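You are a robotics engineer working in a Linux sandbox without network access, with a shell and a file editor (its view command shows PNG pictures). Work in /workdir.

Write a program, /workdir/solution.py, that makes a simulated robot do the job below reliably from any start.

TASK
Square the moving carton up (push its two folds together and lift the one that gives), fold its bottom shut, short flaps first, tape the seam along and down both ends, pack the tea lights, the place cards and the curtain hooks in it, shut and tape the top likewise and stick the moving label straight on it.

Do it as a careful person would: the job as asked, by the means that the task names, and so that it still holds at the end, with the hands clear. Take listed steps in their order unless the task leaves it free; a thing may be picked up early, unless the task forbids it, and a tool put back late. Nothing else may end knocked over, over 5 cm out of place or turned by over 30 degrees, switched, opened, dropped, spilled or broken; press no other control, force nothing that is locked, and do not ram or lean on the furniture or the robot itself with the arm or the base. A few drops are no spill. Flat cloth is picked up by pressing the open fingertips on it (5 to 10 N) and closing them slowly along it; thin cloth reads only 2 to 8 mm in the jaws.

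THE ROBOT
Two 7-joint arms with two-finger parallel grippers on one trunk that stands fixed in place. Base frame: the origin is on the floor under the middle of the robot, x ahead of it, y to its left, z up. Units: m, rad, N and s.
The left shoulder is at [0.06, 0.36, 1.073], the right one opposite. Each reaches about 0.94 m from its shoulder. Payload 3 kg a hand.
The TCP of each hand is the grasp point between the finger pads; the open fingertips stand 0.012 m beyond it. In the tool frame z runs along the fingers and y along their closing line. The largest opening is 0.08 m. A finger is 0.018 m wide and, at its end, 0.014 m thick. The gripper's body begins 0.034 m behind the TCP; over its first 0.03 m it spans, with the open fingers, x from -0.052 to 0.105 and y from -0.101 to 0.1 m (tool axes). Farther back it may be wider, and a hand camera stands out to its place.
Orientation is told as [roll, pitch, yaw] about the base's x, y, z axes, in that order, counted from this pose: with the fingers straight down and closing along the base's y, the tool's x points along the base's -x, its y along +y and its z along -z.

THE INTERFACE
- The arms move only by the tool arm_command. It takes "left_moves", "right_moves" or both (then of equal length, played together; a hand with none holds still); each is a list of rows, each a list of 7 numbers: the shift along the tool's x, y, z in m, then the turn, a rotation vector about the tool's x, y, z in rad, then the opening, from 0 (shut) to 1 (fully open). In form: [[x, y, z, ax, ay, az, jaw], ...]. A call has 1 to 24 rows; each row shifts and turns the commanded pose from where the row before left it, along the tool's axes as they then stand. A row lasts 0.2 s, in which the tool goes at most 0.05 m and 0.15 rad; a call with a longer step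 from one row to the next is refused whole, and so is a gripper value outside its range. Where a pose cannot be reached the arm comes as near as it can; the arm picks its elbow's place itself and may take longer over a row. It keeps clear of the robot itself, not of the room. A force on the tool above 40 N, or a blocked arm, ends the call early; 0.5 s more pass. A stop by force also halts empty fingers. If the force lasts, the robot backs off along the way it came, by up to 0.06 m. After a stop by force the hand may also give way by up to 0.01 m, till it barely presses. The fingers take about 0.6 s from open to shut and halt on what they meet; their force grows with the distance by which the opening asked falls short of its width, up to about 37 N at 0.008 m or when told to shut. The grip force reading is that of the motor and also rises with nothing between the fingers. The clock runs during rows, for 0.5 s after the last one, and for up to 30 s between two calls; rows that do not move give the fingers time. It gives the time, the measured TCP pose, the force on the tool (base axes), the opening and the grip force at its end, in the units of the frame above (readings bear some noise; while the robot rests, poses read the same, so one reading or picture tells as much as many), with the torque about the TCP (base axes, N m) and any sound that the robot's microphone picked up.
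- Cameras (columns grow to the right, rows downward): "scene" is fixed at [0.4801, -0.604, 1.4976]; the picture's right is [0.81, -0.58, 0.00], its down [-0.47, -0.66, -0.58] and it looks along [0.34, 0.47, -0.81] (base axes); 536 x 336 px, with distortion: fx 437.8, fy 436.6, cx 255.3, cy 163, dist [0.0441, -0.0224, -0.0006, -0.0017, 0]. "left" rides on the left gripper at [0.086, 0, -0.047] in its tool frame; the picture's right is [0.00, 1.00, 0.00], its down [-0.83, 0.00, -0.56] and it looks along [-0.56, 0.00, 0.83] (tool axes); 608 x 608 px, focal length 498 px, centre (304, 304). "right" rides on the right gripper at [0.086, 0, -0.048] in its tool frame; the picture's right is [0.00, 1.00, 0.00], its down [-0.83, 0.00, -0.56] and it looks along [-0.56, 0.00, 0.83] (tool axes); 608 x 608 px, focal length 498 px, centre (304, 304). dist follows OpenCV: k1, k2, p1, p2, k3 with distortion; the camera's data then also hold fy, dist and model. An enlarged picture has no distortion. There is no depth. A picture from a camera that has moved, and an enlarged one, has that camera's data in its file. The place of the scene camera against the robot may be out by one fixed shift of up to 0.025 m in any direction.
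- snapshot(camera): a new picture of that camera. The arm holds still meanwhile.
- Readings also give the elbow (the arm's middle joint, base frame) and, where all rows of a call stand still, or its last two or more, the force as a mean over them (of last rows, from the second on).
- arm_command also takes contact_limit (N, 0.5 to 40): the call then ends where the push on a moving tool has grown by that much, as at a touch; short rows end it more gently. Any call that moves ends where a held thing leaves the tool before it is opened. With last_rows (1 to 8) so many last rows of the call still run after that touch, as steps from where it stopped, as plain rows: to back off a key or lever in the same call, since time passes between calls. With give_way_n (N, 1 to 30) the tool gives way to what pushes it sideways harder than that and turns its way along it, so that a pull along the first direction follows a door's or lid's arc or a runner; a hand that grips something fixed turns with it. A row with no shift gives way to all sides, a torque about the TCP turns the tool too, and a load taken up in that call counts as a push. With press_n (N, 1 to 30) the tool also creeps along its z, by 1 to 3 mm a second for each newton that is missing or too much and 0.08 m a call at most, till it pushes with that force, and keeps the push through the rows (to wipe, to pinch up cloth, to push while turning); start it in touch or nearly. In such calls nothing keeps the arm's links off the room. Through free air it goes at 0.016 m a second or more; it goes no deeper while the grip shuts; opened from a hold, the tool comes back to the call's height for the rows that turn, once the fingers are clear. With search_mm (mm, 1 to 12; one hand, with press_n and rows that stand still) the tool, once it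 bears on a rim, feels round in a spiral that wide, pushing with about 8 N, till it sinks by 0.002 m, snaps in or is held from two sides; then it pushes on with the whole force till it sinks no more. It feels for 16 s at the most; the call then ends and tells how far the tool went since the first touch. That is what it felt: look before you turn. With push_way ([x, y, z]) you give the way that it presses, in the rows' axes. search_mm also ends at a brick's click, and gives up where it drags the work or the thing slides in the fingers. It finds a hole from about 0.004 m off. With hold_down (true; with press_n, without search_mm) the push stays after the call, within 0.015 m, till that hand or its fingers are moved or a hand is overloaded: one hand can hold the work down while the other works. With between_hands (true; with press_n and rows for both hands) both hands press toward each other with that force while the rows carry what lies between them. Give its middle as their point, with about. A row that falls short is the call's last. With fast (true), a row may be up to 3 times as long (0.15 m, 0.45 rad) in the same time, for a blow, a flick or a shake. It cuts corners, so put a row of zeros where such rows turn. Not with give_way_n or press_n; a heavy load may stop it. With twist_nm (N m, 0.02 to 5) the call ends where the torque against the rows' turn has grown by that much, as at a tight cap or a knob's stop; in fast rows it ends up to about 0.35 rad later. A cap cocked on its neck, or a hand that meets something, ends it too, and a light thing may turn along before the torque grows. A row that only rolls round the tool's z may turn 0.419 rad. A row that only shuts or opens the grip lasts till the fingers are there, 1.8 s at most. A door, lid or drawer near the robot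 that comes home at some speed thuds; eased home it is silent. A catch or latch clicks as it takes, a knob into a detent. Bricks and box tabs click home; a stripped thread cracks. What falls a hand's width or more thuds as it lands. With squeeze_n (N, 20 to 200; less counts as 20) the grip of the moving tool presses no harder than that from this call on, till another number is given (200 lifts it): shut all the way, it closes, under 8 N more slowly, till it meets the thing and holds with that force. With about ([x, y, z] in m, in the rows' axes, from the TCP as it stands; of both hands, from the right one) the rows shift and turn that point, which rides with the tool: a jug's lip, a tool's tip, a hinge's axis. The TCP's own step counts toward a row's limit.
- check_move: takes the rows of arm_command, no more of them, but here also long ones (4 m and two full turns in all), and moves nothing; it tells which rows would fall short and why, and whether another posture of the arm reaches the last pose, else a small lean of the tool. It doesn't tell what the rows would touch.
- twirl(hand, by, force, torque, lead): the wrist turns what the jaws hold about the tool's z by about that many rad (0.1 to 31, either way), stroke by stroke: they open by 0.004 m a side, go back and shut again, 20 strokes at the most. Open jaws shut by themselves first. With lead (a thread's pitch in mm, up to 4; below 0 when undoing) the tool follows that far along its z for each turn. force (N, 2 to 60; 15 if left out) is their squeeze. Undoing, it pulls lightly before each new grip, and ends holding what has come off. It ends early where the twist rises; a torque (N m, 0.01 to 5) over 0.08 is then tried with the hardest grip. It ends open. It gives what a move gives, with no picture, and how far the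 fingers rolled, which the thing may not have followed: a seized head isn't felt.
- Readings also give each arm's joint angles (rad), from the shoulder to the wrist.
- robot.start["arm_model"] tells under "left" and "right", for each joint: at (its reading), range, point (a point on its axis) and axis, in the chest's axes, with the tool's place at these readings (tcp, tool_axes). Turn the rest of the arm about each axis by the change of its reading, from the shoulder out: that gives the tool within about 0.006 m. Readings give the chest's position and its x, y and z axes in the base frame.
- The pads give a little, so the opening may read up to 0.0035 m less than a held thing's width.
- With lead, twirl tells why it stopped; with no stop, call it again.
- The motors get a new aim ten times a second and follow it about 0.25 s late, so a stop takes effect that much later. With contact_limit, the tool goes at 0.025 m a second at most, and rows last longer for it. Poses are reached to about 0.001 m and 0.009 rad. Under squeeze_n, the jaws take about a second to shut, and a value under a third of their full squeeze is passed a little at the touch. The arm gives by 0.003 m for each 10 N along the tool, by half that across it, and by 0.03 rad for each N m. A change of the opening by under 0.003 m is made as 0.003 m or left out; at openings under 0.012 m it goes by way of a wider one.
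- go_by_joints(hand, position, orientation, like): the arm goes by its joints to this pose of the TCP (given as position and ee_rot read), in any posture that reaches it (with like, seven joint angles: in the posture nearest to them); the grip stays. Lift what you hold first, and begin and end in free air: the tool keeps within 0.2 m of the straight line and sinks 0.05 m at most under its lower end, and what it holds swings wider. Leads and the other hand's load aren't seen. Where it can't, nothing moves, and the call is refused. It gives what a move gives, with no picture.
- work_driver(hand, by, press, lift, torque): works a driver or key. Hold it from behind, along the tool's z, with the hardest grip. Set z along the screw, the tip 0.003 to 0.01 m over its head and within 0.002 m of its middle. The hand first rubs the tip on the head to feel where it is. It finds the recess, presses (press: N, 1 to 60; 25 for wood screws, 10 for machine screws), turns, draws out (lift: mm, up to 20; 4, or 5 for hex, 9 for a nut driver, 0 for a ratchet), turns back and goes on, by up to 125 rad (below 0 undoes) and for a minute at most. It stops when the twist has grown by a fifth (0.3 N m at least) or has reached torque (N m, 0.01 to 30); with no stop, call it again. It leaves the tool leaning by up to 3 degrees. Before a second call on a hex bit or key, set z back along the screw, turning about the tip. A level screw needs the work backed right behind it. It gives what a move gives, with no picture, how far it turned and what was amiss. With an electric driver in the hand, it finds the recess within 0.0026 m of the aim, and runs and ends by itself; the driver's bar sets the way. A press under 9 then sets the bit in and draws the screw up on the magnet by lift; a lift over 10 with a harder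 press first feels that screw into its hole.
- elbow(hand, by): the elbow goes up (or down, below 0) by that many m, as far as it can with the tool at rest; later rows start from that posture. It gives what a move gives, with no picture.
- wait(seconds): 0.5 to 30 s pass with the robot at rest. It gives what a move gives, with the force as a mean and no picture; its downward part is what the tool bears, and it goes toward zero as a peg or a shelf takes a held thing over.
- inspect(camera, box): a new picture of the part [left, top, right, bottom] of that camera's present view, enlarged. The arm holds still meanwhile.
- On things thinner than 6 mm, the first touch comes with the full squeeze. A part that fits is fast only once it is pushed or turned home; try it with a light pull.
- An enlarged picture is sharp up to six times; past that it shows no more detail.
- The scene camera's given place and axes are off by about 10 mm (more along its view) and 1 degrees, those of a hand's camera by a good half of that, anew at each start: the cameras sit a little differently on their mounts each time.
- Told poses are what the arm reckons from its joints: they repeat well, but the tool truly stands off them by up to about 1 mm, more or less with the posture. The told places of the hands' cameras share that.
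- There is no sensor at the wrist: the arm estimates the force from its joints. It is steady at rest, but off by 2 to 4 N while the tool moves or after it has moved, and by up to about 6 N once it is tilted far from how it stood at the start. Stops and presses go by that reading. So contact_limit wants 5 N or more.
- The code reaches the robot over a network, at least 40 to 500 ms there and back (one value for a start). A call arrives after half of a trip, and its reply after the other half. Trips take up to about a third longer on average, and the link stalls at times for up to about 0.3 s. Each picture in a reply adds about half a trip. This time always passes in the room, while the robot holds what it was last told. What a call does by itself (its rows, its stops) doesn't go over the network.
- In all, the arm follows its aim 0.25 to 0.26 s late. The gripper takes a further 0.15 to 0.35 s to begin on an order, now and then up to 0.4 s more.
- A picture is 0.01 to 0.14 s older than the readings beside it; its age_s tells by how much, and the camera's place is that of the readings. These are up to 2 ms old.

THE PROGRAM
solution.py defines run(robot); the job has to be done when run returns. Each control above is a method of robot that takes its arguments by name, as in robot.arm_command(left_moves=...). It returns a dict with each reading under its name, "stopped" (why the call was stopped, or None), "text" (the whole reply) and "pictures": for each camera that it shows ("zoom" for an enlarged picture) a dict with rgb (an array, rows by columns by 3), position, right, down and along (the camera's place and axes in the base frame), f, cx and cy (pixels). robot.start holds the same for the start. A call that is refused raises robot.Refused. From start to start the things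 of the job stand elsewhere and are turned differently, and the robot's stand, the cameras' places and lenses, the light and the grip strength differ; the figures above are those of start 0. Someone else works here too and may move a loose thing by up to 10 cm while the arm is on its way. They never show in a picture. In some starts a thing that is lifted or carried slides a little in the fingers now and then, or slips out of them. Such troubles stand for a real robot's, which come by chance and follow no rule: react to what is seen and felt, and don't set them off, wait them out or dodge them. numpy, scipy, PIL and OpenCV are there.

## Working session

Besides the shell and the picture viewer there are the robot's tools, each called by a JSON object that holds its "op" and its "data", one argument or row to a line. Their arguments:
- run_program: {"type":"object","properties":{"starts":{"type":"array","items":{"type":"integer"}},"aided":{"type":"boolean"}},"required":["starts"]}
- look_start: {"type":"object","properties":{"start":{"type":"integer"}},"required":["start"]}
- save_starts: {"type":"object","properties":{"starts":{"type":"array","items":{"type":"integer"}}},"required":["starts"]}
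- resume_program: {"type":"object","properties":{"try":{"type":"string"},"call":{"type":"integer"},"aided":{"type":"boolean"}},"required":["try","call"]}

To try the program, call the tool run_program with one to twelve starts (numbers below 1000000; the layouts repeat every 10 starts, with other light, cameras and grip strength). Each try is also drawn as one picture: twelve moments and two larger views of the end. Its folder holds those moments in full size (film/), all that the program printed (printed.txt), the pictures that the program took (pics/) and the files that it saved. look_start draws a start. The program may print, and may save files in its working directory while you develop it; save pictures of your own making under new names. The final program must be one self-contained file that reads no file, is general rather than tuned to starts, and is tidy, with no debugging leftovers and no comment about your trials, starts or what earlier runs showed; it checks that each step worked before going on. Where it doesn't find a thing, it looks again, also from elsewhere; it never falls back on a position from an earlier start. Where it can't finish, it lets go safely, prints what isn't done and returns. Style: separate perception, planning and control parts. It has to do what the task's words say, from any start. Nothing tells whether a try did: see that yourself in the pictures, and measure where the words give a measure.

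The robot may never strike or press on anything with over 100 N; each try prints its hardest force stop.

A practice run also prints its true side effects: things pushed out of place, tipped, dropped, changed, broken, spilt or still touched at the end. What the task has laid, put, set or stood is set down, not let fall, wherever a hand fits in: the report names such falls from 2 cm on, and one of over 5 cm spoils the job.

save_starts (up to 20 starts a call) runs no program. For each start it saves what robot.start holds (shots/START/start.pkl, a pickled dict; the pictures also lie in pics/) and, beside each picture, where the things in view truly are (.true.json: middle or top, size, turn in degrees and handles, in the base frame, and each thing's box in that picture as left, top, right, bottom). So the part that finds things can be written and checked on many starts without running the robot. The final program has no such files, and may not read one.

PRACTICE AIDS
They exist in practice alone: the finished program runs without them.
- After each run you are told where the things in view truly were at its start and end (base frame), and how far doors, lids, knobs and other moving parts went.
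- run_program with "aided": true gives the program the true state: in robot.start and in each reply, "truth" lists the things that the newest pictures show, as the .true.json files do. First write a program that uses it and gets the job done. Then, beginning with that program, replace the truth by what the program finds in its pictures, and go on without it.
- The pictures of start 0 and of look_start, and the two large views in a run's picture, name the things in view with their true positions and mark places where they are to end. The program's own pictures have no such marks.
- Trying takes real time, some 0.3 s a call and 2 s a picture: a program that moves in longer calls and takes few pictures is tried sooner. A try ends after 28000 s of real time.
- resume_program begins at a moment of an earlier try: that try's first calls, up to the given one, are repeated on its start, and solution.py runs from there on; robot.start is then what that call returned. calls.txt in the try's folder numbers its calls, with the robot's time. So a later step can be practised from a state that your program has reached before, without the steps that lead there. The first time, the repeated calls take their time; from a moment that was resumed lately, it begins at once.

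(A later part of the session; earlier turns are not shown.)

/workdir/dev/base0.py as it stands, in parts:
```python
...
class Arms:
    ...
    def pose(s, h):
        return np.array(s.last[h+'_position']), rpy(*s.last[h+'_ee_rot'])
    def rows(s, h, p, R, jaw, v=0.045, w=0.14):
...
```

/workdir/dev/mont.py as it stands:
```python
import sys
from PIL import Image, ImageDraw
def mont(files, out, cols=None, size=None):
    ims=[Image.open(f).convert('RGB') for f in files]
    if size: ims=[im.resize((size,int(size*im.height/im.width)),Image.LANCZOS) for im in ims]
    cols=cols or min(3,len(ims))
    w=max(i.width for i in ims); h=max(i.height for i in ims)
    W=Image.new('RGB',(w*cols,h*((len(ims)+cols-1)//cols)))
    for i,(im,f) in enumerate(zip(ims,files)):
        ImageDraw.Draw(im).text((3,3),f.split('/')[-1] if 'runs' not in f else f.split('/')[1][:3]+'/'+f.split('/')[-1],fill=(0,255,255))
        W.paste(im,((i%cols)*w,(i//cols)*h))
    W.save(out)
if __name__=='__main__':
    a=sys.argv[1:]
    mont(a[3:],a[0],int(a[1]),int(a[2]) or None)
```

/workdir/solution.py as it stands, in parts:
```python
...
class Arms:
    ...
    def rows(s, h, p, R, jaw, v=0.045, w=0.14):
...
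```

View /workdir/v/a.png

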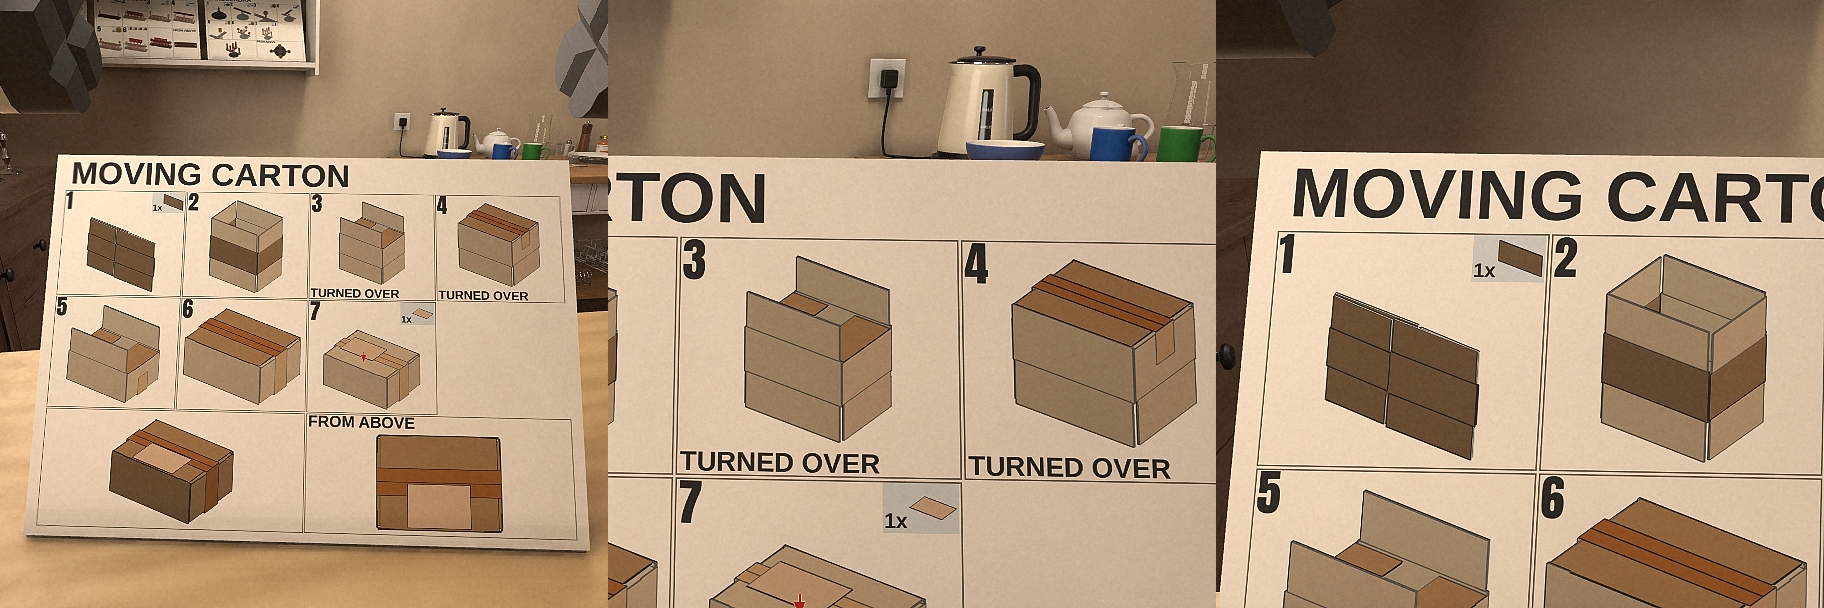

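View /workdir/v/b.png

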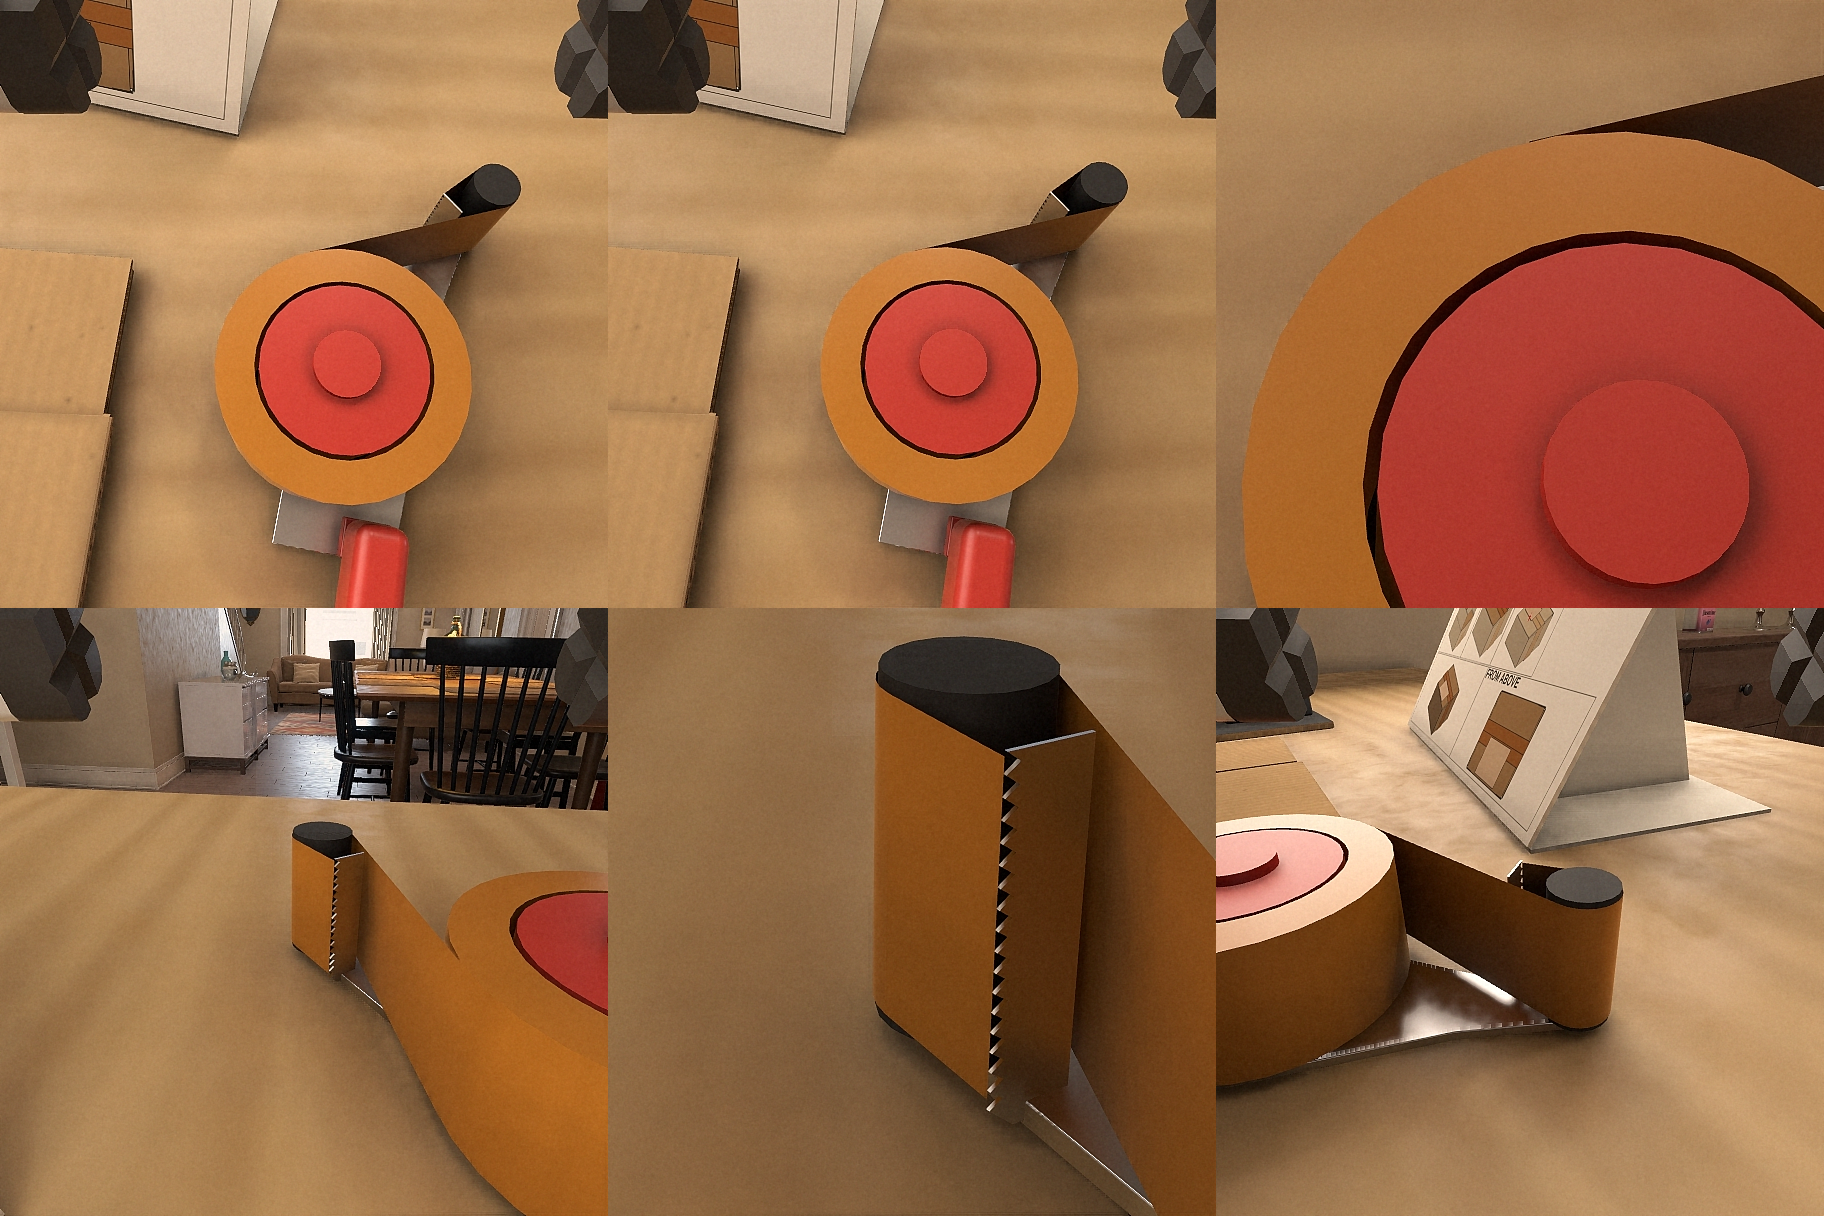

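View /workdir/v/c.png

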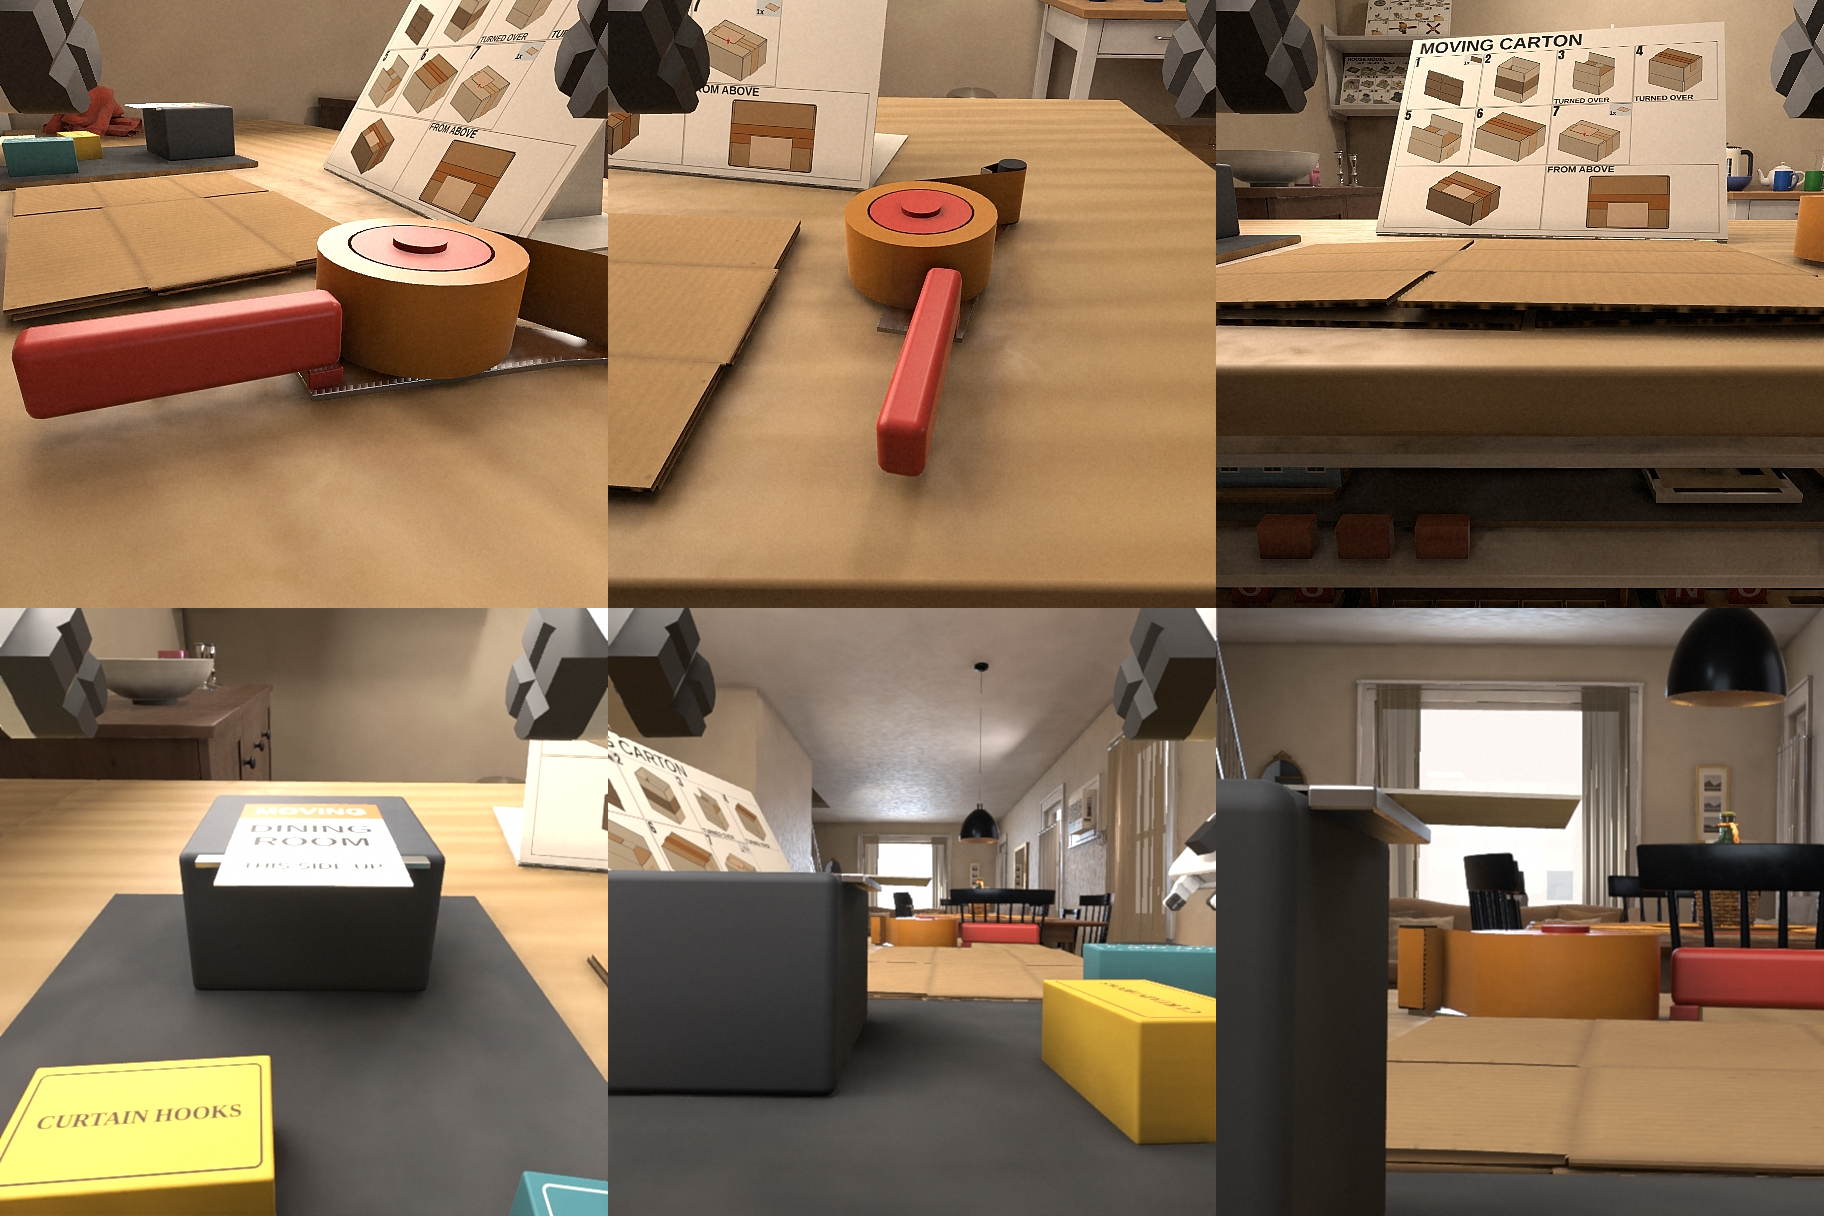

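```bash
cd /workdir; cat > dev/util.py <<'EOF'
import numpy as np, cv2, json, pickle, glob
from PIL import Image
def loadpic(path):
    d=json.load(open(path[:-4]+'.json')); d={k:(np.array(v) if isinstance(v,list) else v) for k,v in d.items()}
    d['rgb']=np.array(Image.open(path).convert('RGB')); return d
def proj(p,X):
    X=np.atleast_2d(X)-p['position']; z=X@p['along']; x=X@p['right']/z; y=X@p['down']/z
    if 'dist' in p:
        k1,k2,p1,p2,k3=p['dist']; r2=x*x+y*y; f=1+k1*r2+k2*r2**2+k3*r2**3
        x,y=x*f+2*p1*x*y+p2*(r2+2*x*x), y*f+p1*(r2+2*y*y)+2*p2*x*y
    return np.c_[p['cx']+p['f']*x,p['cy']+p.get('fy',p['f'])*y]
def ortho(p,x0,x1,y0,y1,z,res=0.001):
    xs=np.arange(x1,x0,-res); ys=np.arange(y1,y0,-res)
    X,Y=np.meshgrid(xs,ys,indexing='ij')
    uv=proj(p,np.c_[X.ravel(),Y.ravel(),np.full(X.size,z)]).astype(np.float32)-0.5
    return cv2.remap(p['rgb'],uv[:,0].reshape(X.shape),uv[:,1].reshape(X.shape),cv2.INTER_CUBIC)
def grid(im,x1,y1,res,step):
    im=im.copy()
    x=np.floor(x1/step)*step
    while (x1-x)/res<im.shape[0]:
        r=int(round((x1-x)/res)); im[r]=im[r]*0.6+np.array([0,100,100]); cv2.putText(im,'%.2f'%x,(0,r),0,0.35,(0,255,255),1); x-=step
    y=np.floor(y1/step)*step
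    while (y1-y)/res<im.shape[1]:
        c=int(round((y1-y)/res)); im[:,c]=im[:,c]*0.6+np.array([0,100,100]); cv2.putText(im,'%.2f'%y,(c,10),0,0.35,(0,255,255),1); y-=step
    return im
EOF
python3 - <<'EOF'
import sys; sys.path.insert(0,'dev')
from util import *
ims=[]
for s in [10,11,12,13,14,15,16,17,8,9]:
    p=loadpic(f'shots/{s}/pics/000_scene.png')
    im=grid(ortho(p,0.5,1.1,-0.75,0.4,0.745,0.002),1.1,0.4,0.002,0.1)
    cv2.putText(im,str(s),(30,40),0,1,(255,255,0),2)
    ims.append(im)
ims+= [np.zeros_like(ims[0])]*2
Image.fromarray(np.vstack([np.hstack(ims[i:i+3]) for i in range(0,12,3)])).save('v/a.png')
p=loadpic('runs/003_start0/pics/006_right.png')
Image.fromarray(np.hstack([grid(ortho(p,0.58,0.94,-0.62,-0.40,z,0.0005),0.94,-0.40,0.0005,0.02) for z in (0.793,0.785,0.743)])).save('v/b.png')
EOF
```

```text
(no output)
```

View /workdir/v/a.png

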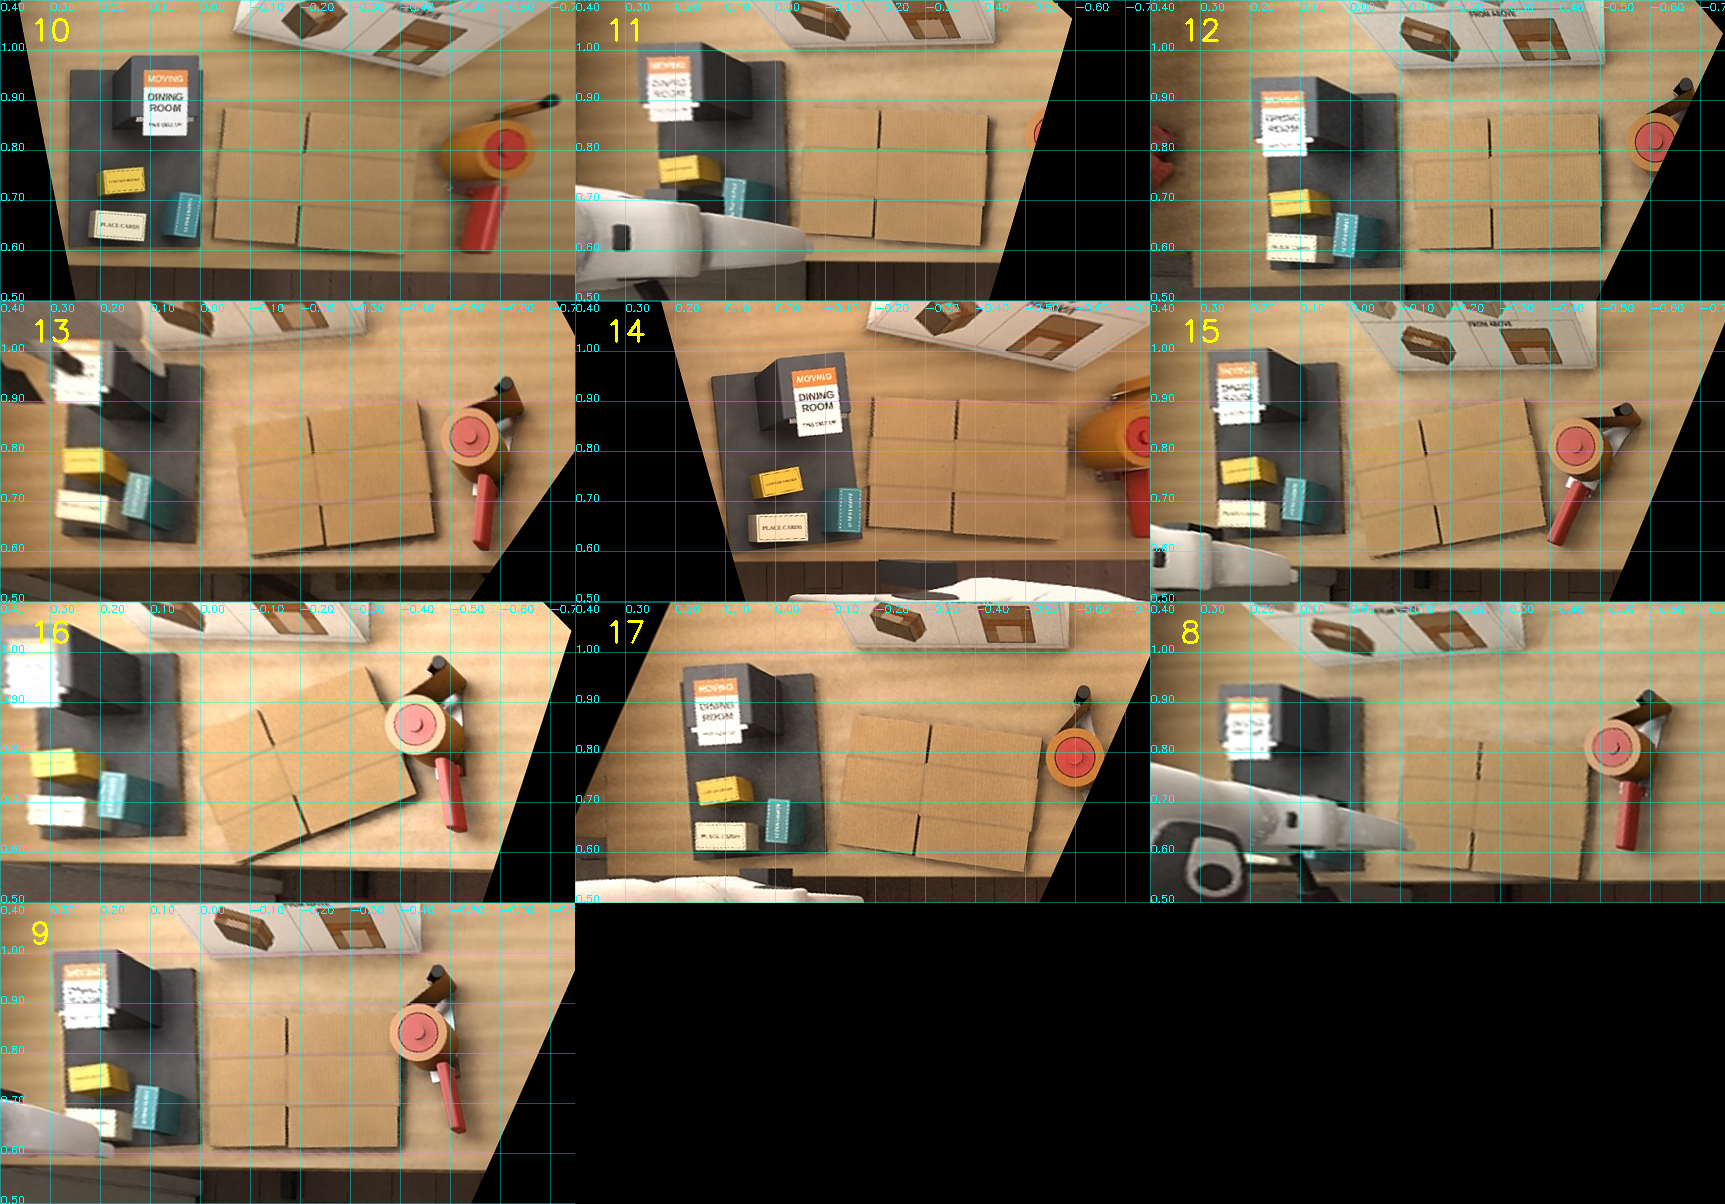

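View /workdir/v/b.png

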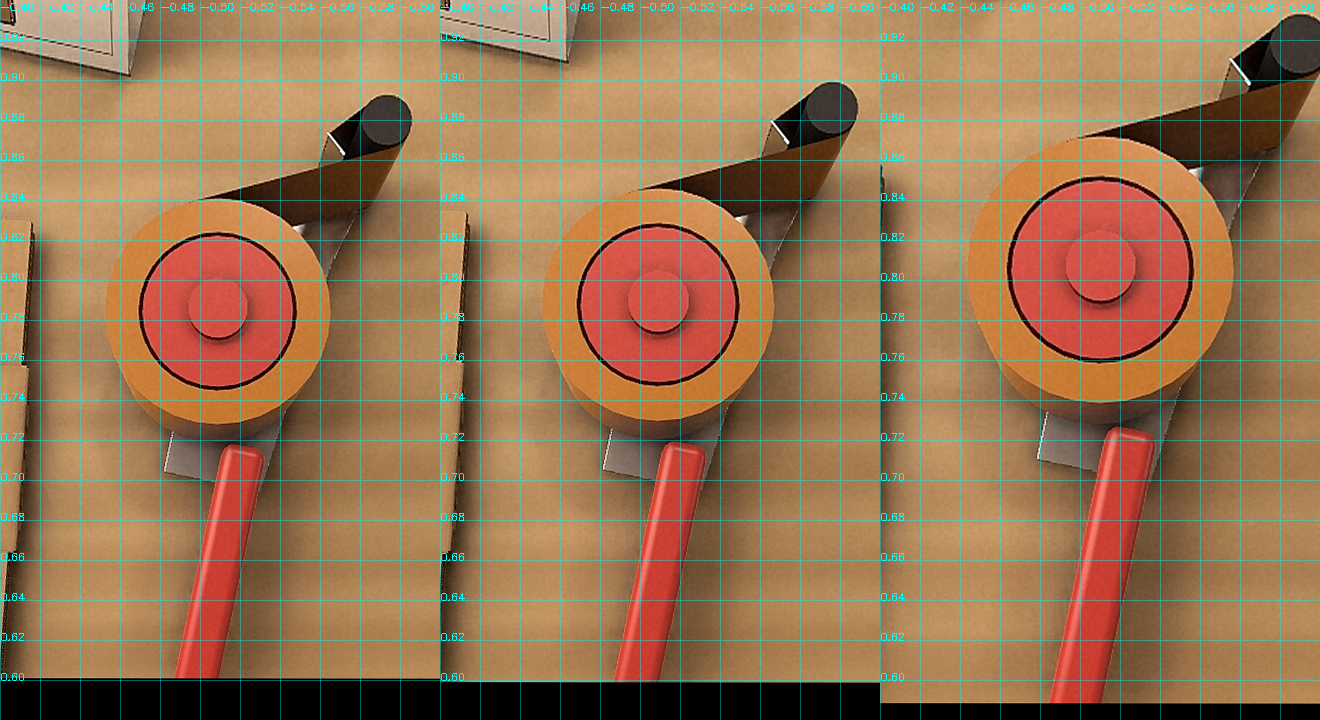

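```bash
cd /workdir; cat > dev/lib1.py <<'EOF'
import numpy as np, cv2, pickle, math
from scipy.spatial.transform import Rotation as Rot
R0 = np.diag([-1.0, 1.0, -1.0])
D=np.pi/180
def rpy(r, p, y):
    return Rot.from_euler('xyz', [r, p, y]).as_matrix() @ R0
def to_rpy(R):
    return Rot.from_matrix(R @ R0).as_euler('xyz')
def rot(axis, a):
    return Rot.from_rotvec(np.array(axis,float)*a).as_matrix()
X,Y,Z=np.eye(3)
def V(*a): return np.array(a,float)
def tool(z,y=None,x=None):
    z=np.array(z,float); z/=np.linalg.norm(z)
    if y is not None:
        y=np.array(y,float); y=y-z*(y@z); y/=np.linalg.norm(y); x=np.cross(y,z)
    else:
        x=np.array(x,float); x=x-z*(x@z); x/=np.linalg.norm(x); y=np.cross(z,x)
    return np.array([x,y,z]).T
class Arms:
    def __init__(s, robot):
        s.r = robot; s.last = robot.start; s.jaw = {h: (min(1,robot.start[h+'_finger_gap']/0.08) if robot.start[h+'_grasp_force']<8 else 0) for h in ('left','right')}
        s.truth={}; s.note(robot.start)
    def note(s,r):
        for t in r.get('truth') or []: s.truth[t['name'].replace('moving carton ','')]=t
    def pose(s, h):
        return np.array(s.last[h+'_position']), rpy(*s.last[h+'_ee_rot'])
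    def move(s, v=0.045, w=0.14, hold=0, quiet=False, left=None, right=None, **kw):
        paths={h:p for h,p in (('left',left),('right',right)) if p is not None}
        paths={h:([p] if isinstance(p,tuple) else p) for h,p in paths.items()}
        cur={h:s.pose(h) for h in paths}; rows={h:[] for h in paths}
        for k in range(max(len(p) for p in paths.values())):
            tg={}; n=1
            for h,path in paths.items():
                wp=path[min(k,len(path)-1)]
                p=np.array(wp[0],float) if wp[0] is not None else cur[h][0]; R=wp[1] if wp[1] is not None else cur[h][1]
                if len(wp)>2: s.jaw[h]=wp[2]
                rv=Rot.from_matrix(cur[h][1].T@R).as_rotvec()
                tg[h]=(p,R,rv); n=max(n,int(np.ceil(max(np.linalg.norm(p-cur[h][0])/v,np.linalg.norm(rv)/w))))
            for h,(p,R,rv) in tg.items():
                Rc=cur[h][1]
                for i in range(n):
                    rows[h].append([float(x) for x in [*(Rc.T@(p-cur[h][0])/n),*(rv/n),s.jaw[h]]])
                    Rc=Rc@Rot.from_rotvec(rv/n).as_matrix()
                cur[h]=(p,R)
        for h in rows: rows[h]+=[[0,0,0,0,0,0,float(s.jaw[h])]]*hold
        N=len(next(iter(rows.values())))
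        for i in range(0,N,24):
            s.last=s.r.arm_command(**{h+'_moves':rows[h][i:i+24] for h in rows},**kw)
            if s.last['stopped']: print('STOPPED',s.last['stopped']); break
        extra=[l for l in s.last['text'].split('\n') if not l.startswith(('left','right','chest','time'))]
        if extra: print('   NOTE',extra)
        if not quiet:
            for h in rows:
                p,R=s.pose(h)
                print('%.1f'%s.last['time'],h[0],np.round(p,3),'err',np.round((p-cur[h][0])*1000,1),'%.1fdeg'%(Rot.from_matrix(R.T@cur[h][1]).magnitude()/D),'F',s.last[h+'_force'],'T',s.last[h+'_torque'],'gap',s.last[h+'_finger_gap'])
        return s.last
    def snap(s,*cams):
        for c in cams or ('scene',):
            r=s.r.snapshot(camera=c); s.note(r)
        seen={t['name'].replace('moving carton ',''):t for t in r.get('truth') or []}
        print('   SEE',{''.join(w[0] for w in k.split()):t['now'] for k,t in seen.items() if 'now' in t},[(k,t['centre'],t['yaw'],t['tilt']) for k,t in seen.items() if k in('moving carton','red tape gun')])
        return r
EOF
cat > dev/e1.py <<'EOF'
def run(robot):
    A=Arms(robot); c=A.truth['moving carton']; yaw=(c['yaw']+90)*D
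    Q=rot(Z,yaw); o=V(*c['centre'][:2],0.74)
    P=lambda x,y,z: o+Q@V(x,y,z)
    RL=tool(Q@V(0,-0.3,-1),x=Q@Y); RR=tool(Q@V(0,0.0,-1),x=-Q@Y)
    tipL=lambda p:p-RL[:,2]*0.012
    A.move(left=(P(0,0.13,0.15),RL,0.6),right=(P(0,-0.29,0.15),RR,0.6))
    A.snap('left','right')
    A.move(left=(tipL(P(0,0.124,0.03)),RL),right=(P(0,-0.288,0.04),RR))
    A.move(right=(P(0,-0.288,0.0),RR),contact_limit=6)
    print(A.last['text'])
    A.move(right=(None,None),hold=2)
    A.move(right=(A.pose('right')[0]-Z*0.003,None),hold=2)
    A.move(right=(None,None),hold=2)
    A.move(right=(None,None),hold=2)
    A.move(right=(P(0,-0.288,0.0135),RR),left=(tipL(P(0,0.124,0.004)),RL),v=0.01)
    A.snap('left','right')
    for a in [0,10,20,30,45,60]:
        Rr=rot(Q@X,a*D*0.5)@RR
        A.move(right=(P(0,-0.11-0.165*np.cos(a*D),0.0135+0.155*np.sin(a*D)*(a>10)),Rr),v=0.005)
        A.snap('left','right','scene')
EOF
cat dev/lib1.py dev/e1.py > solution.py
```

```text
(no output)
```

{"op": "run_program", "data": {
  "starts": [10],
  "aided": true
}}

```text
start 10: the program ran to its end; ended at 29 s after 36 calls; force stops 2, the hardest at 43 N; side effects: carton board is still touched; moving carton left is still touched; moving carton right is still touched; picture: runs/005_start10/film.png
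truly, at the start (base frame, m): moving carton middle [0.738, -0.127, 0.742], turned -94.0 degrees; tea lights middle [0.657, 0.07, 0.77], turned -7.0 degrees; moving carton inside top [0.693, -0.124, 0.823], turned -94.0 degrees; place cards middle [0.636, 0.19, 0.764], turned -93.0 degrees; curtain hooks middle [0.721, 0.186, 0.766], turned -84.0 degrees; moving label middle [0.851, 0.138, 0.824], turned -89.0 degrees; moving carton back bottom flap middle [0.637, -0.281, 0.751], turned to 0.0 degrees (shut 90.0, open 0.0); moving carton back wall middle [0.728, -0.286, 0.751], turned to 178.0 degrees (shut 90.0, open 0.0); moving carton front bottom flap middle [0.647, -0.121, 0.742], turned to 0.0 degrees (shut 90.0, open 0.0); black felt board middle [0.771, 0.147, 0.744], turned -89.0 degrees; moving carton back top flap middle [0.819, -0.292, 0.751], turned to 0.0 degrees (shut 90.0, open 0.0); moving carton left bottom flap middle [0.652, -0.091, 0.748], turned to 0.0 degrees (shut 90.0, open 0.0); moving carton left wall middle [0.74, -0.097, 0.748], turned to 2.0 degrees (shut 90.0, open 0.0); red tape gun middle [0.749, -0.506, 0.769], turned -11.0 degrees; moving carton front top flap middle [0.829, -0.132, 0.742], turned to 0.0 degrees (shut 90.0, open 0.0); moving carton left top flap middle [0.827, -0.102, 0.748], turned to 0.0 degrees (shut 90.0, open 0.0)
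truly, at the end (base frame, m): moving carton middle [0.745, -0.096, 0.788], turned -93.0 degrees; tea lights middle [0.658, 0.082, 0.77], turned -9.0 degrees; place cards middle [0.641, 0.202, 0.764], turned -95.0 degrees; curtain hooks middle [0.726, 0.196, 0.766], turned -86.0 degrees; moving label middle [0.855, 0.143, 0.824], turned -91.0 degrees; moving carton right wall middle [0.735, -0.266, 0.872], turned to 2.1 degrees (shut 90.0, open 0.0); moving carton left wall middle [0.747, -0.066, 0.782], turned to 2.1 degrees (shut 90.0, open 0.0); moving carton back wall middle [0.737, -0.236, 0.865], turned to 177.9 degrees (shut 90.0, open 0.0); moving carton right bottom flap middle [0.648, -0.261, 0.872], turned to -0.0 degrees (shut 90.0, open 0.0); moving carton right top flap middle [0.822, -0.271, 0.872], turned to -0.0 degrees (shut 90.0, open 0.0); moving carton left bottom flap middle [0.659, -0.061, 0.782], turned to 0.0 degrees (shut 90.0, open 0.0); moving carton left top flap middle [0.834, -0.071, 0.782], turned to 0.0 degrees (shut 90.0, open 0.0); black felt board middle [0.775, 0.155, 0.744], turned -91.0 degrees; moving carton back bottom flap middle [0.645, -0.231, 0.865], turned to 0.0 degrees (shut 90.0, open 0.0); moving carton back top flap middle [0.828, -0.242, 0.865], turned to 0.0 degrees (shut 90.0, open 0.0); moving carton front bottom flap middle [0.654, -0.09, 0.788], turned to -0.0 degrees (shut 90.0, open 0.0)
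truly, parts that move: moving carton back bottom flap turns from 90 (shut) to 0 (open) degrees: 0 at the start, 0 to 0 on the way, 0 at the end; moving carton back wall turns from 90 (shut) to 0 (open) degrees: 178 at the start, 177.9 to 178 on the way, 177.9 at the end; moving carton front bottom flap turns from 90 (shut) to 0 (open) degrees: 0 at the start, 0 to 0 on the way, -0 at the end; moving carton back top flap turns from 90 (shut) to 0 (open) degrees: 0 at the start, 0 to 0 on the way, 0 at the end; moving carton left bottom flap turns from 90 (shut) to 0 (open) degrees: 0 at the start, 0 to 0 on the way, 0 at the end; moving carton left wall turns from 90 (shut) to 0 (open) degrees: 2 at the start, 2 to 2.1 on the way, 2.1 at the end; moving carton front top flap turns from 90 (shut) to 0 (open) degrees: 0 at the start, 0 to 0 on the way, 0 at the end; moving carton left top flap turns from 90 (shut) to 0 (open) degrees: 0 at the start, 0 to 0 on the way, 0 at the end
ltf': 0.0, 'bbf': 0.0, 'btf': 0.0} [('moving carton', [0.739, -0.122, 0.742], -94.0, 0), ('red tape gun', [0.749, -0.506, 0.769], -11.0, 0)]
16.8 r [ 0.719 -0.399  0.753] err [ 0.  -0.1 -0.4] 0.4deg F [-0.9, 1.7, 3.1] T [0.16, 0.25, -0.1] gap 0.048
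   SEE {'rw': 2.0, 'lw': 2.0, 'bw': 178.0, 'rbf': -0.0, 'lbf': 0.0, 'rtf': -0.0, 'ltf': 0.0, 'bbf': 0.0, 'fbf': 0.0} [('moving carton', [0.741, -0.12, 0.743], -94.0, 0), ('red tape gun', [0.749, -0.506, 0.769], -11.0, 0)]
20.0 r [ 0.719 -0.394  0.806] err [-0.2 -2.9 -0. ] 0.5deg F [1.7, -4.8, -0.7] T [0.07, 0.1, 0.14] gap 0.0482
   SEE {'lw': 2.0, 'rw': 2.0, 'bw': 178.0, 'lbf': 0.0, 'rbf': -0.0, 'rtf': -0.0, 'ltf': 0.0, 'fbf': 0.0, 'bbf': 0.0} [('moving carton', [0.741, -0.118, 0.758], -94.0, 8), ('red tape gun', [0.749, -0.506, 0.769], -11.0, 0)]
22.2 r [ 0.721 -0.385  0.834] err [ 1.  -5.3  2.9] 0.6deg F [-0.5, -15.5, 0.1] T [0.14, -0.11, -0.03] gap 0.0482
   SEE {'lw': 2.0, 'rw': 2.0, 'bw': 178.0, 'lbf': 0.0, 'rbf': -0.0, 'ltf': 0.0, 'rtf': -0.0, 'fbf': 0.0, 'bbf': 0.0} [('moving carton', [0.742, -0.113, 0.767], -94.0, 13), ('red tape gun', [0.749, -0.506, 0.769], -11.0, 0)]
STOPPED stopped in row 9 (right hand): the force on the tool passed its limit at 43 N (the readings are from after the stop); the commanded pose is now the measured one
   NOTE ['stops so far: 1, the hardest at 43 N', 'stopped in row 9 (right hand): the force on the tool passed its limit at 43 N (the readings are from after the stop); the commanded pose is now the measured one']
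25.1 r [ 0.724 -0.371  0.868] err [  1.4 -17.6   4.5] 0.7deg F [0.9, -1.9, 0.2] T [0.19, -0.05, 0.18] gap 0.048
   SEE {'lw': 2.0, 'rw': 2.0, 'bw': 178.0, 'lbf': 0.0, 'rbf': -0.0, 'ltf': 0.0, 'rtf': -0.0, 'fbf': -0.0, 'bbf': 0.0, 'ftf': 0.0} [('moving carton', [0.743, -0.107, 0.777], -94.0, 19)]
STOPPED stopped in row 12 (right hand): the force on the tool passed its limit at 42 N (the readings are from after the stop); the commanded pose is now the measured one
   NOTE ['stops so far: 2, the hardest at 43 N', 'stopped in row 12 (right hand): the force on the tool passed its limit at 42 N (the readings are from after the stop); the commanded pose is now the measured one']
28.7 r [ 0.727 -0.343  0.897] err [  2.2 -23.9   9.6] 0.6deg F [0.4, -1.8, 0.6] T [0.11, -0.07, 0.17] gap 0.048
   SEE {'rw': 2.1, 'lw': 2.1, 'bw': 177.9, 'rbf': -0.0, 'rtf': -0.0, 'lbf': 0.0, 'ltf': 0.0, 'bbf': 0.0, 'btf': 0.0, 'fbf': -0.0} [('moving carton', [0.745, -0.096, 0.788], -93.0, 25)]
```

```bash
cd /workdir; cat runs/005*/printed.txt | head -70
```

```text
3.8 l [0.747 0.004 0.891] err [-0.3  0.8  0.9] 0.4deg F [-0.6, 1.5, 0.3] T [-0.18, -0.07, -0.04] gap 0.048
3.8 r [ 0.718 -0.416  0.89 ] err [ 0.   0.6 -0.2] 0.3deg F [0.6, 1.5, -0.6] T [-0.2, 0.01, 0.14] gap 0.048
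   SEE {'lw': 2.0, 'rw': 2.0, 'bw': 178.0, 'ltf': 0.0, 'lbf': 0.0, 'rbf': -0.0, 'rtf': -0.0, 'bbf': 0.0} [('moving carton', [0.738, -0.127, 0.742], -94.0, 0), ('red tape gun', [0.749, -0.506, 0.769], -11.0, 0)]
5.4 l [ 0.748 -0.     0.781] err [ 0.9 -0.4 -0.3] 0.3deg F [-0.7, -0.1, -1.1] T [0.02, -0.16, -0.03] gap 0.048
5.4 r [ 0.719 -0.414  0.78 ] err [ 1.1 -0.   0. ] 0.2deg F [-1.6, -0.1, -0.6] T [0.03, -0.26, -0.02] gap 0.048
STOPPED stopped in row 1 (right hand): the force on the tool changed by as much as was asked; the commanded pose now lies on the row's line, as far along as the tool got
   NOTE ["stopped in row 1 (right hand): the force on the tool changed by as much as was asked; the commanded pose now lies on the row's line, as far along as the tool got"]
7.4 r [ 0.718 -0.415  0.752] err [-0.  -0.3 12.3] 0.1deg F [2.4, 0.7, 2.0] T [-0.03, 0.16, 0.12] gap 0.048
time: 7.4
left_position: [0.7478, 0.0, 0.7815]
left_ee_rot: [0.0, -0.295, -1.644]
left_force: [0.2, 1.0, -1.5]
left_torque: [-0.11, -0.08, -0.01]
left_finger_gap: 0.048
left_grasp_force: 0.1
left_joint angles: [0.227, 1.1, 0.314, 1.183, 0.005, 0.792, -1.286]
left_elbow: [0.363, 0.2641, 1.146]
right_position: [0.7179, -0.4146, 0.7523]
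right_ee_rot: [-0.002, 0.0, 1.501]
right_force: [2.4, 0.7, 2.0]
right_torque: [-0.03, 0.16, 0.12]
right_finger_gap: 0.048
right_grasp_force: 0.0
right_joint angles: [-0.159, 0.819, 0.08, 1.723, -0.105, 0.602, -1.518]
right_elbow: [0.344, -0.3989, 1.2288]
right joints allow a turn about the tool's z of: [4.189, -2.618]
chest position: [0.0001, -0.0001, 1.0732]
chest axes: [[1.0, 0.0, 0.0], [0.0, 1.0, 0.0], [0.0, 0.0, 1.0]]
stopped in row 1 (right hand): the force on the tool changed by as much as was asked; the commanded pose now lies on the row's line, as far along as the tool got
8.6 r [ 0.718 -0.415  0.752] err [0.2 0.  0. ] 0.0deg F [2.5, 1.0, 2.0] T [-0.05, 0.17, 0.1] gap 0.048
9.8 r [ 0.718 -0.415  0.752] err [0.1 0.  2.9] 0.1deg F [0.8, 0.9, 7.6] T [-0.02, 0.31, 0.11] gap 0.0482
11.0 r [ 0.718 -0.415  0.752] err [0. 0. 0.] 0.0deg F [0.7, 0.9, 7.5] T [-0.01, 0.32, 0.11] gap 0.0482
12.2 r [ 0.718 -0.415  0.752] err [0. 0. 0.] 0.0deg F [0.7, 1.0, 7.5] T [-0.02, 0.32, 0.11] gap 0.0482
14.2 l [ 0.747 -0.001  0.754] err [-0.1 -0.9 -1.2] 0.2deg F [-0.7, 0.3, 0.4] T [0.0, -0.17, -0.07] gap 0.048
14.2 r [ 0.718 -0.414  0.752] err [ 0.3 -0.2 -1.3] 0.1deg F [1.8, -0.6, 5.7] T [-0.03, 0.29, 0.16] gap 0.0482
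   SEE {'lw': 2.0, 'rw': 2.0, 'bw': 178.0, 'ltf': 0.0, 'lbf': 0.0, 'ftf': 0.0, 'bbf': 0.0, 'fbf': 0.0} [('moving carton', [0.738, -0.127, 0.742], -94.0, 0), ('red tape gun', [0.749, -0.506, 0.769], -11.0, 0)]
15.6 r [ 0.718 -0.401  0.752] err [-0.5  0.7 -1.3] 0.2deg F [-0.6, -0.8, 1.7] T [0.13, 0.03, 0.09] gap 0.0482
   SEE {'rw': 2.0, 'lw': 2.0, 'bw': 178.0, 'rbf': -0.0, 'rtf': -0.0, 'lbf': 0.0, 'ltf': 0.0, 'bbf': 0.0, 'btf': 0.0} [('moving carton', [0.739, -0.122, 0.742], -94.0, 0), ('red tape gun', [0.749, -0.506, 0.769], -11.0, 0)]
16.8 r [ 0.719 -0.399  0.753] err [ 0.  -0.1 -0.4] 0.4deg F [-0.9, 1.7, 3.1] T [0.16, 0.25, -0.1] gap 0.048
   SEE {'rw': 2.0, 'lw': 2.0, 'bw': 178.0, 'rbf': -0.0, 'lbf': 0.0, 'rtf': -0.0, 'ltf': 0.0, 'bbf': 0.0, 'fbf': 0.0} [('moving carton', [0.741, -0.12, 0.743], -94.0, 0), ('red tape gun', [0.749, -0.506, 0.769], -11.0, 0)]
20.0 r [ 0.719 -0.394  0.806] err [-0.2 -2.9 -0. ] 0.5deg F [1.7, -4.8, -0.7] T [0.07, 0.1, 0.14] gap 0.0482
   SEE {'lw': 2.0, 'rw': 2.0, 'bw': 178.0, 'lbf': 0.0, 'rbf': -0.0, 'rtf': -0.0, 'ltf': 0.0, 'fbf': 0.0, 'bbf': 0.0} [('moving carton', [0.741, -0.118, 0.758], -94.0, 8), ('red tape gun', [0.749, -0.506, 0.769], -11.0, 0)]
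22.2 r [ 0.721 -0.385  0.834] err [ 1.  -5.3  2.9] 0.6deg F [-0.5, -15.5, 0.1] T [0.14, -0.11, -0.03] gap 0.0482
   SEE {'lw': 2.0, 'rw': 2.0, 'bw': 178.0, 'lbf': 0.0, 'rbf': -0.0, 'ltf': 0.0, 'rtf': -0.0, 'fbf': 0.0, 'bbf': 0.0} [('moving carton', [0.742, -0.113, 0.767], -94.0, 13), ('red tape gun', [0.749, -0.506, 0.769], -11.0, 0)]
STOPPED stopped in row 9 (right hand): the force on the tool passed its limit at 43 N (the readings are from after the stop); the commanded pose is now the measured one
   NOTE ['stops so far: 1, the hardest at 43 N', 'stopped in row 9 (right hand): the force on the tool passed its limit at 43 N (the readings are from after the stop); the commanded pose is now the measured one']
25.1 r [ 0.724 -0.371  0.868] err [  1.4 -17.6   4.5] 0.7deg F [0.9, -1.9, 0.2] T [0.19, -0.05, 0.18] gap 0.048
   SEE {'lw': 2.0, 'rw': 2.0, 'bw': 178.0, 'lbf': 0.0, 'rbf': -0.0, 'ltf': 0.0, 'rtf': -0.0, 'fbf': -0.0, 'bbf': 0.0, 'ftf': 0.0} [('moving carton', [0.743, -0.107, 0.777], -94.0, 19)]
STOPPED stopped in row 12 (right hand): the force on the tool passed its limit at 42 N (the readings are from after the stop); the commanded pose is now the measured one
   NOTE ['stops so far: 2, the hardest at 43 N', 'stopped in row 12 (right hand): the force on the tool passed its limit at 42 N (the readings are from after the stop); the commanded pose is now the measured one']
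28.7 r [ 0.727 -0.343  0.897] err [  2.2 -23.9   9.6] 0.6deg F [0.4, -1.8, 0.6] T [0.11, -0.07, 0.17] gap 0.048
   SEE {'rw': 2.1, 'lw': 2.1, 'bw': 177.9, 'rbf': -0.0, 'rtf': -0.0, 'lbf': 0.0, 'ltf': 0.0, 'bbf': 0.0, 'btf': 0.0, 'fbf': -0.0} [('moving carton', [0.745, -0.096, 0.788], -93.0, 25)]
```

```bash
cd /workdir; P=runs/005_start10/pics; ls $P/*.png | xargs -n1 basename | tr '\n' ' '; F=($(ls $P/*.png)); python3 dev/mont.py v/a.png 3 500 ${F[5]} ${F[6]} ${F[9]} ${F[16]} ${F[17]} ${F[18]}
```

```text
000_left.png 000_right.png 000_scene.png 002_left.png 003_right.png 013_left.png 014_right.png 016_left.png 017_right.png 018_scene.png 020_left.png 021_right.png 022_scene.png 024_left.png 025_right.png 026_scene.png 028_left.png 029_right.png 030_scene.png 032_left.png 033_right.png 034_scene.png 036_left.png 037_right.png 038_scene.png 
```

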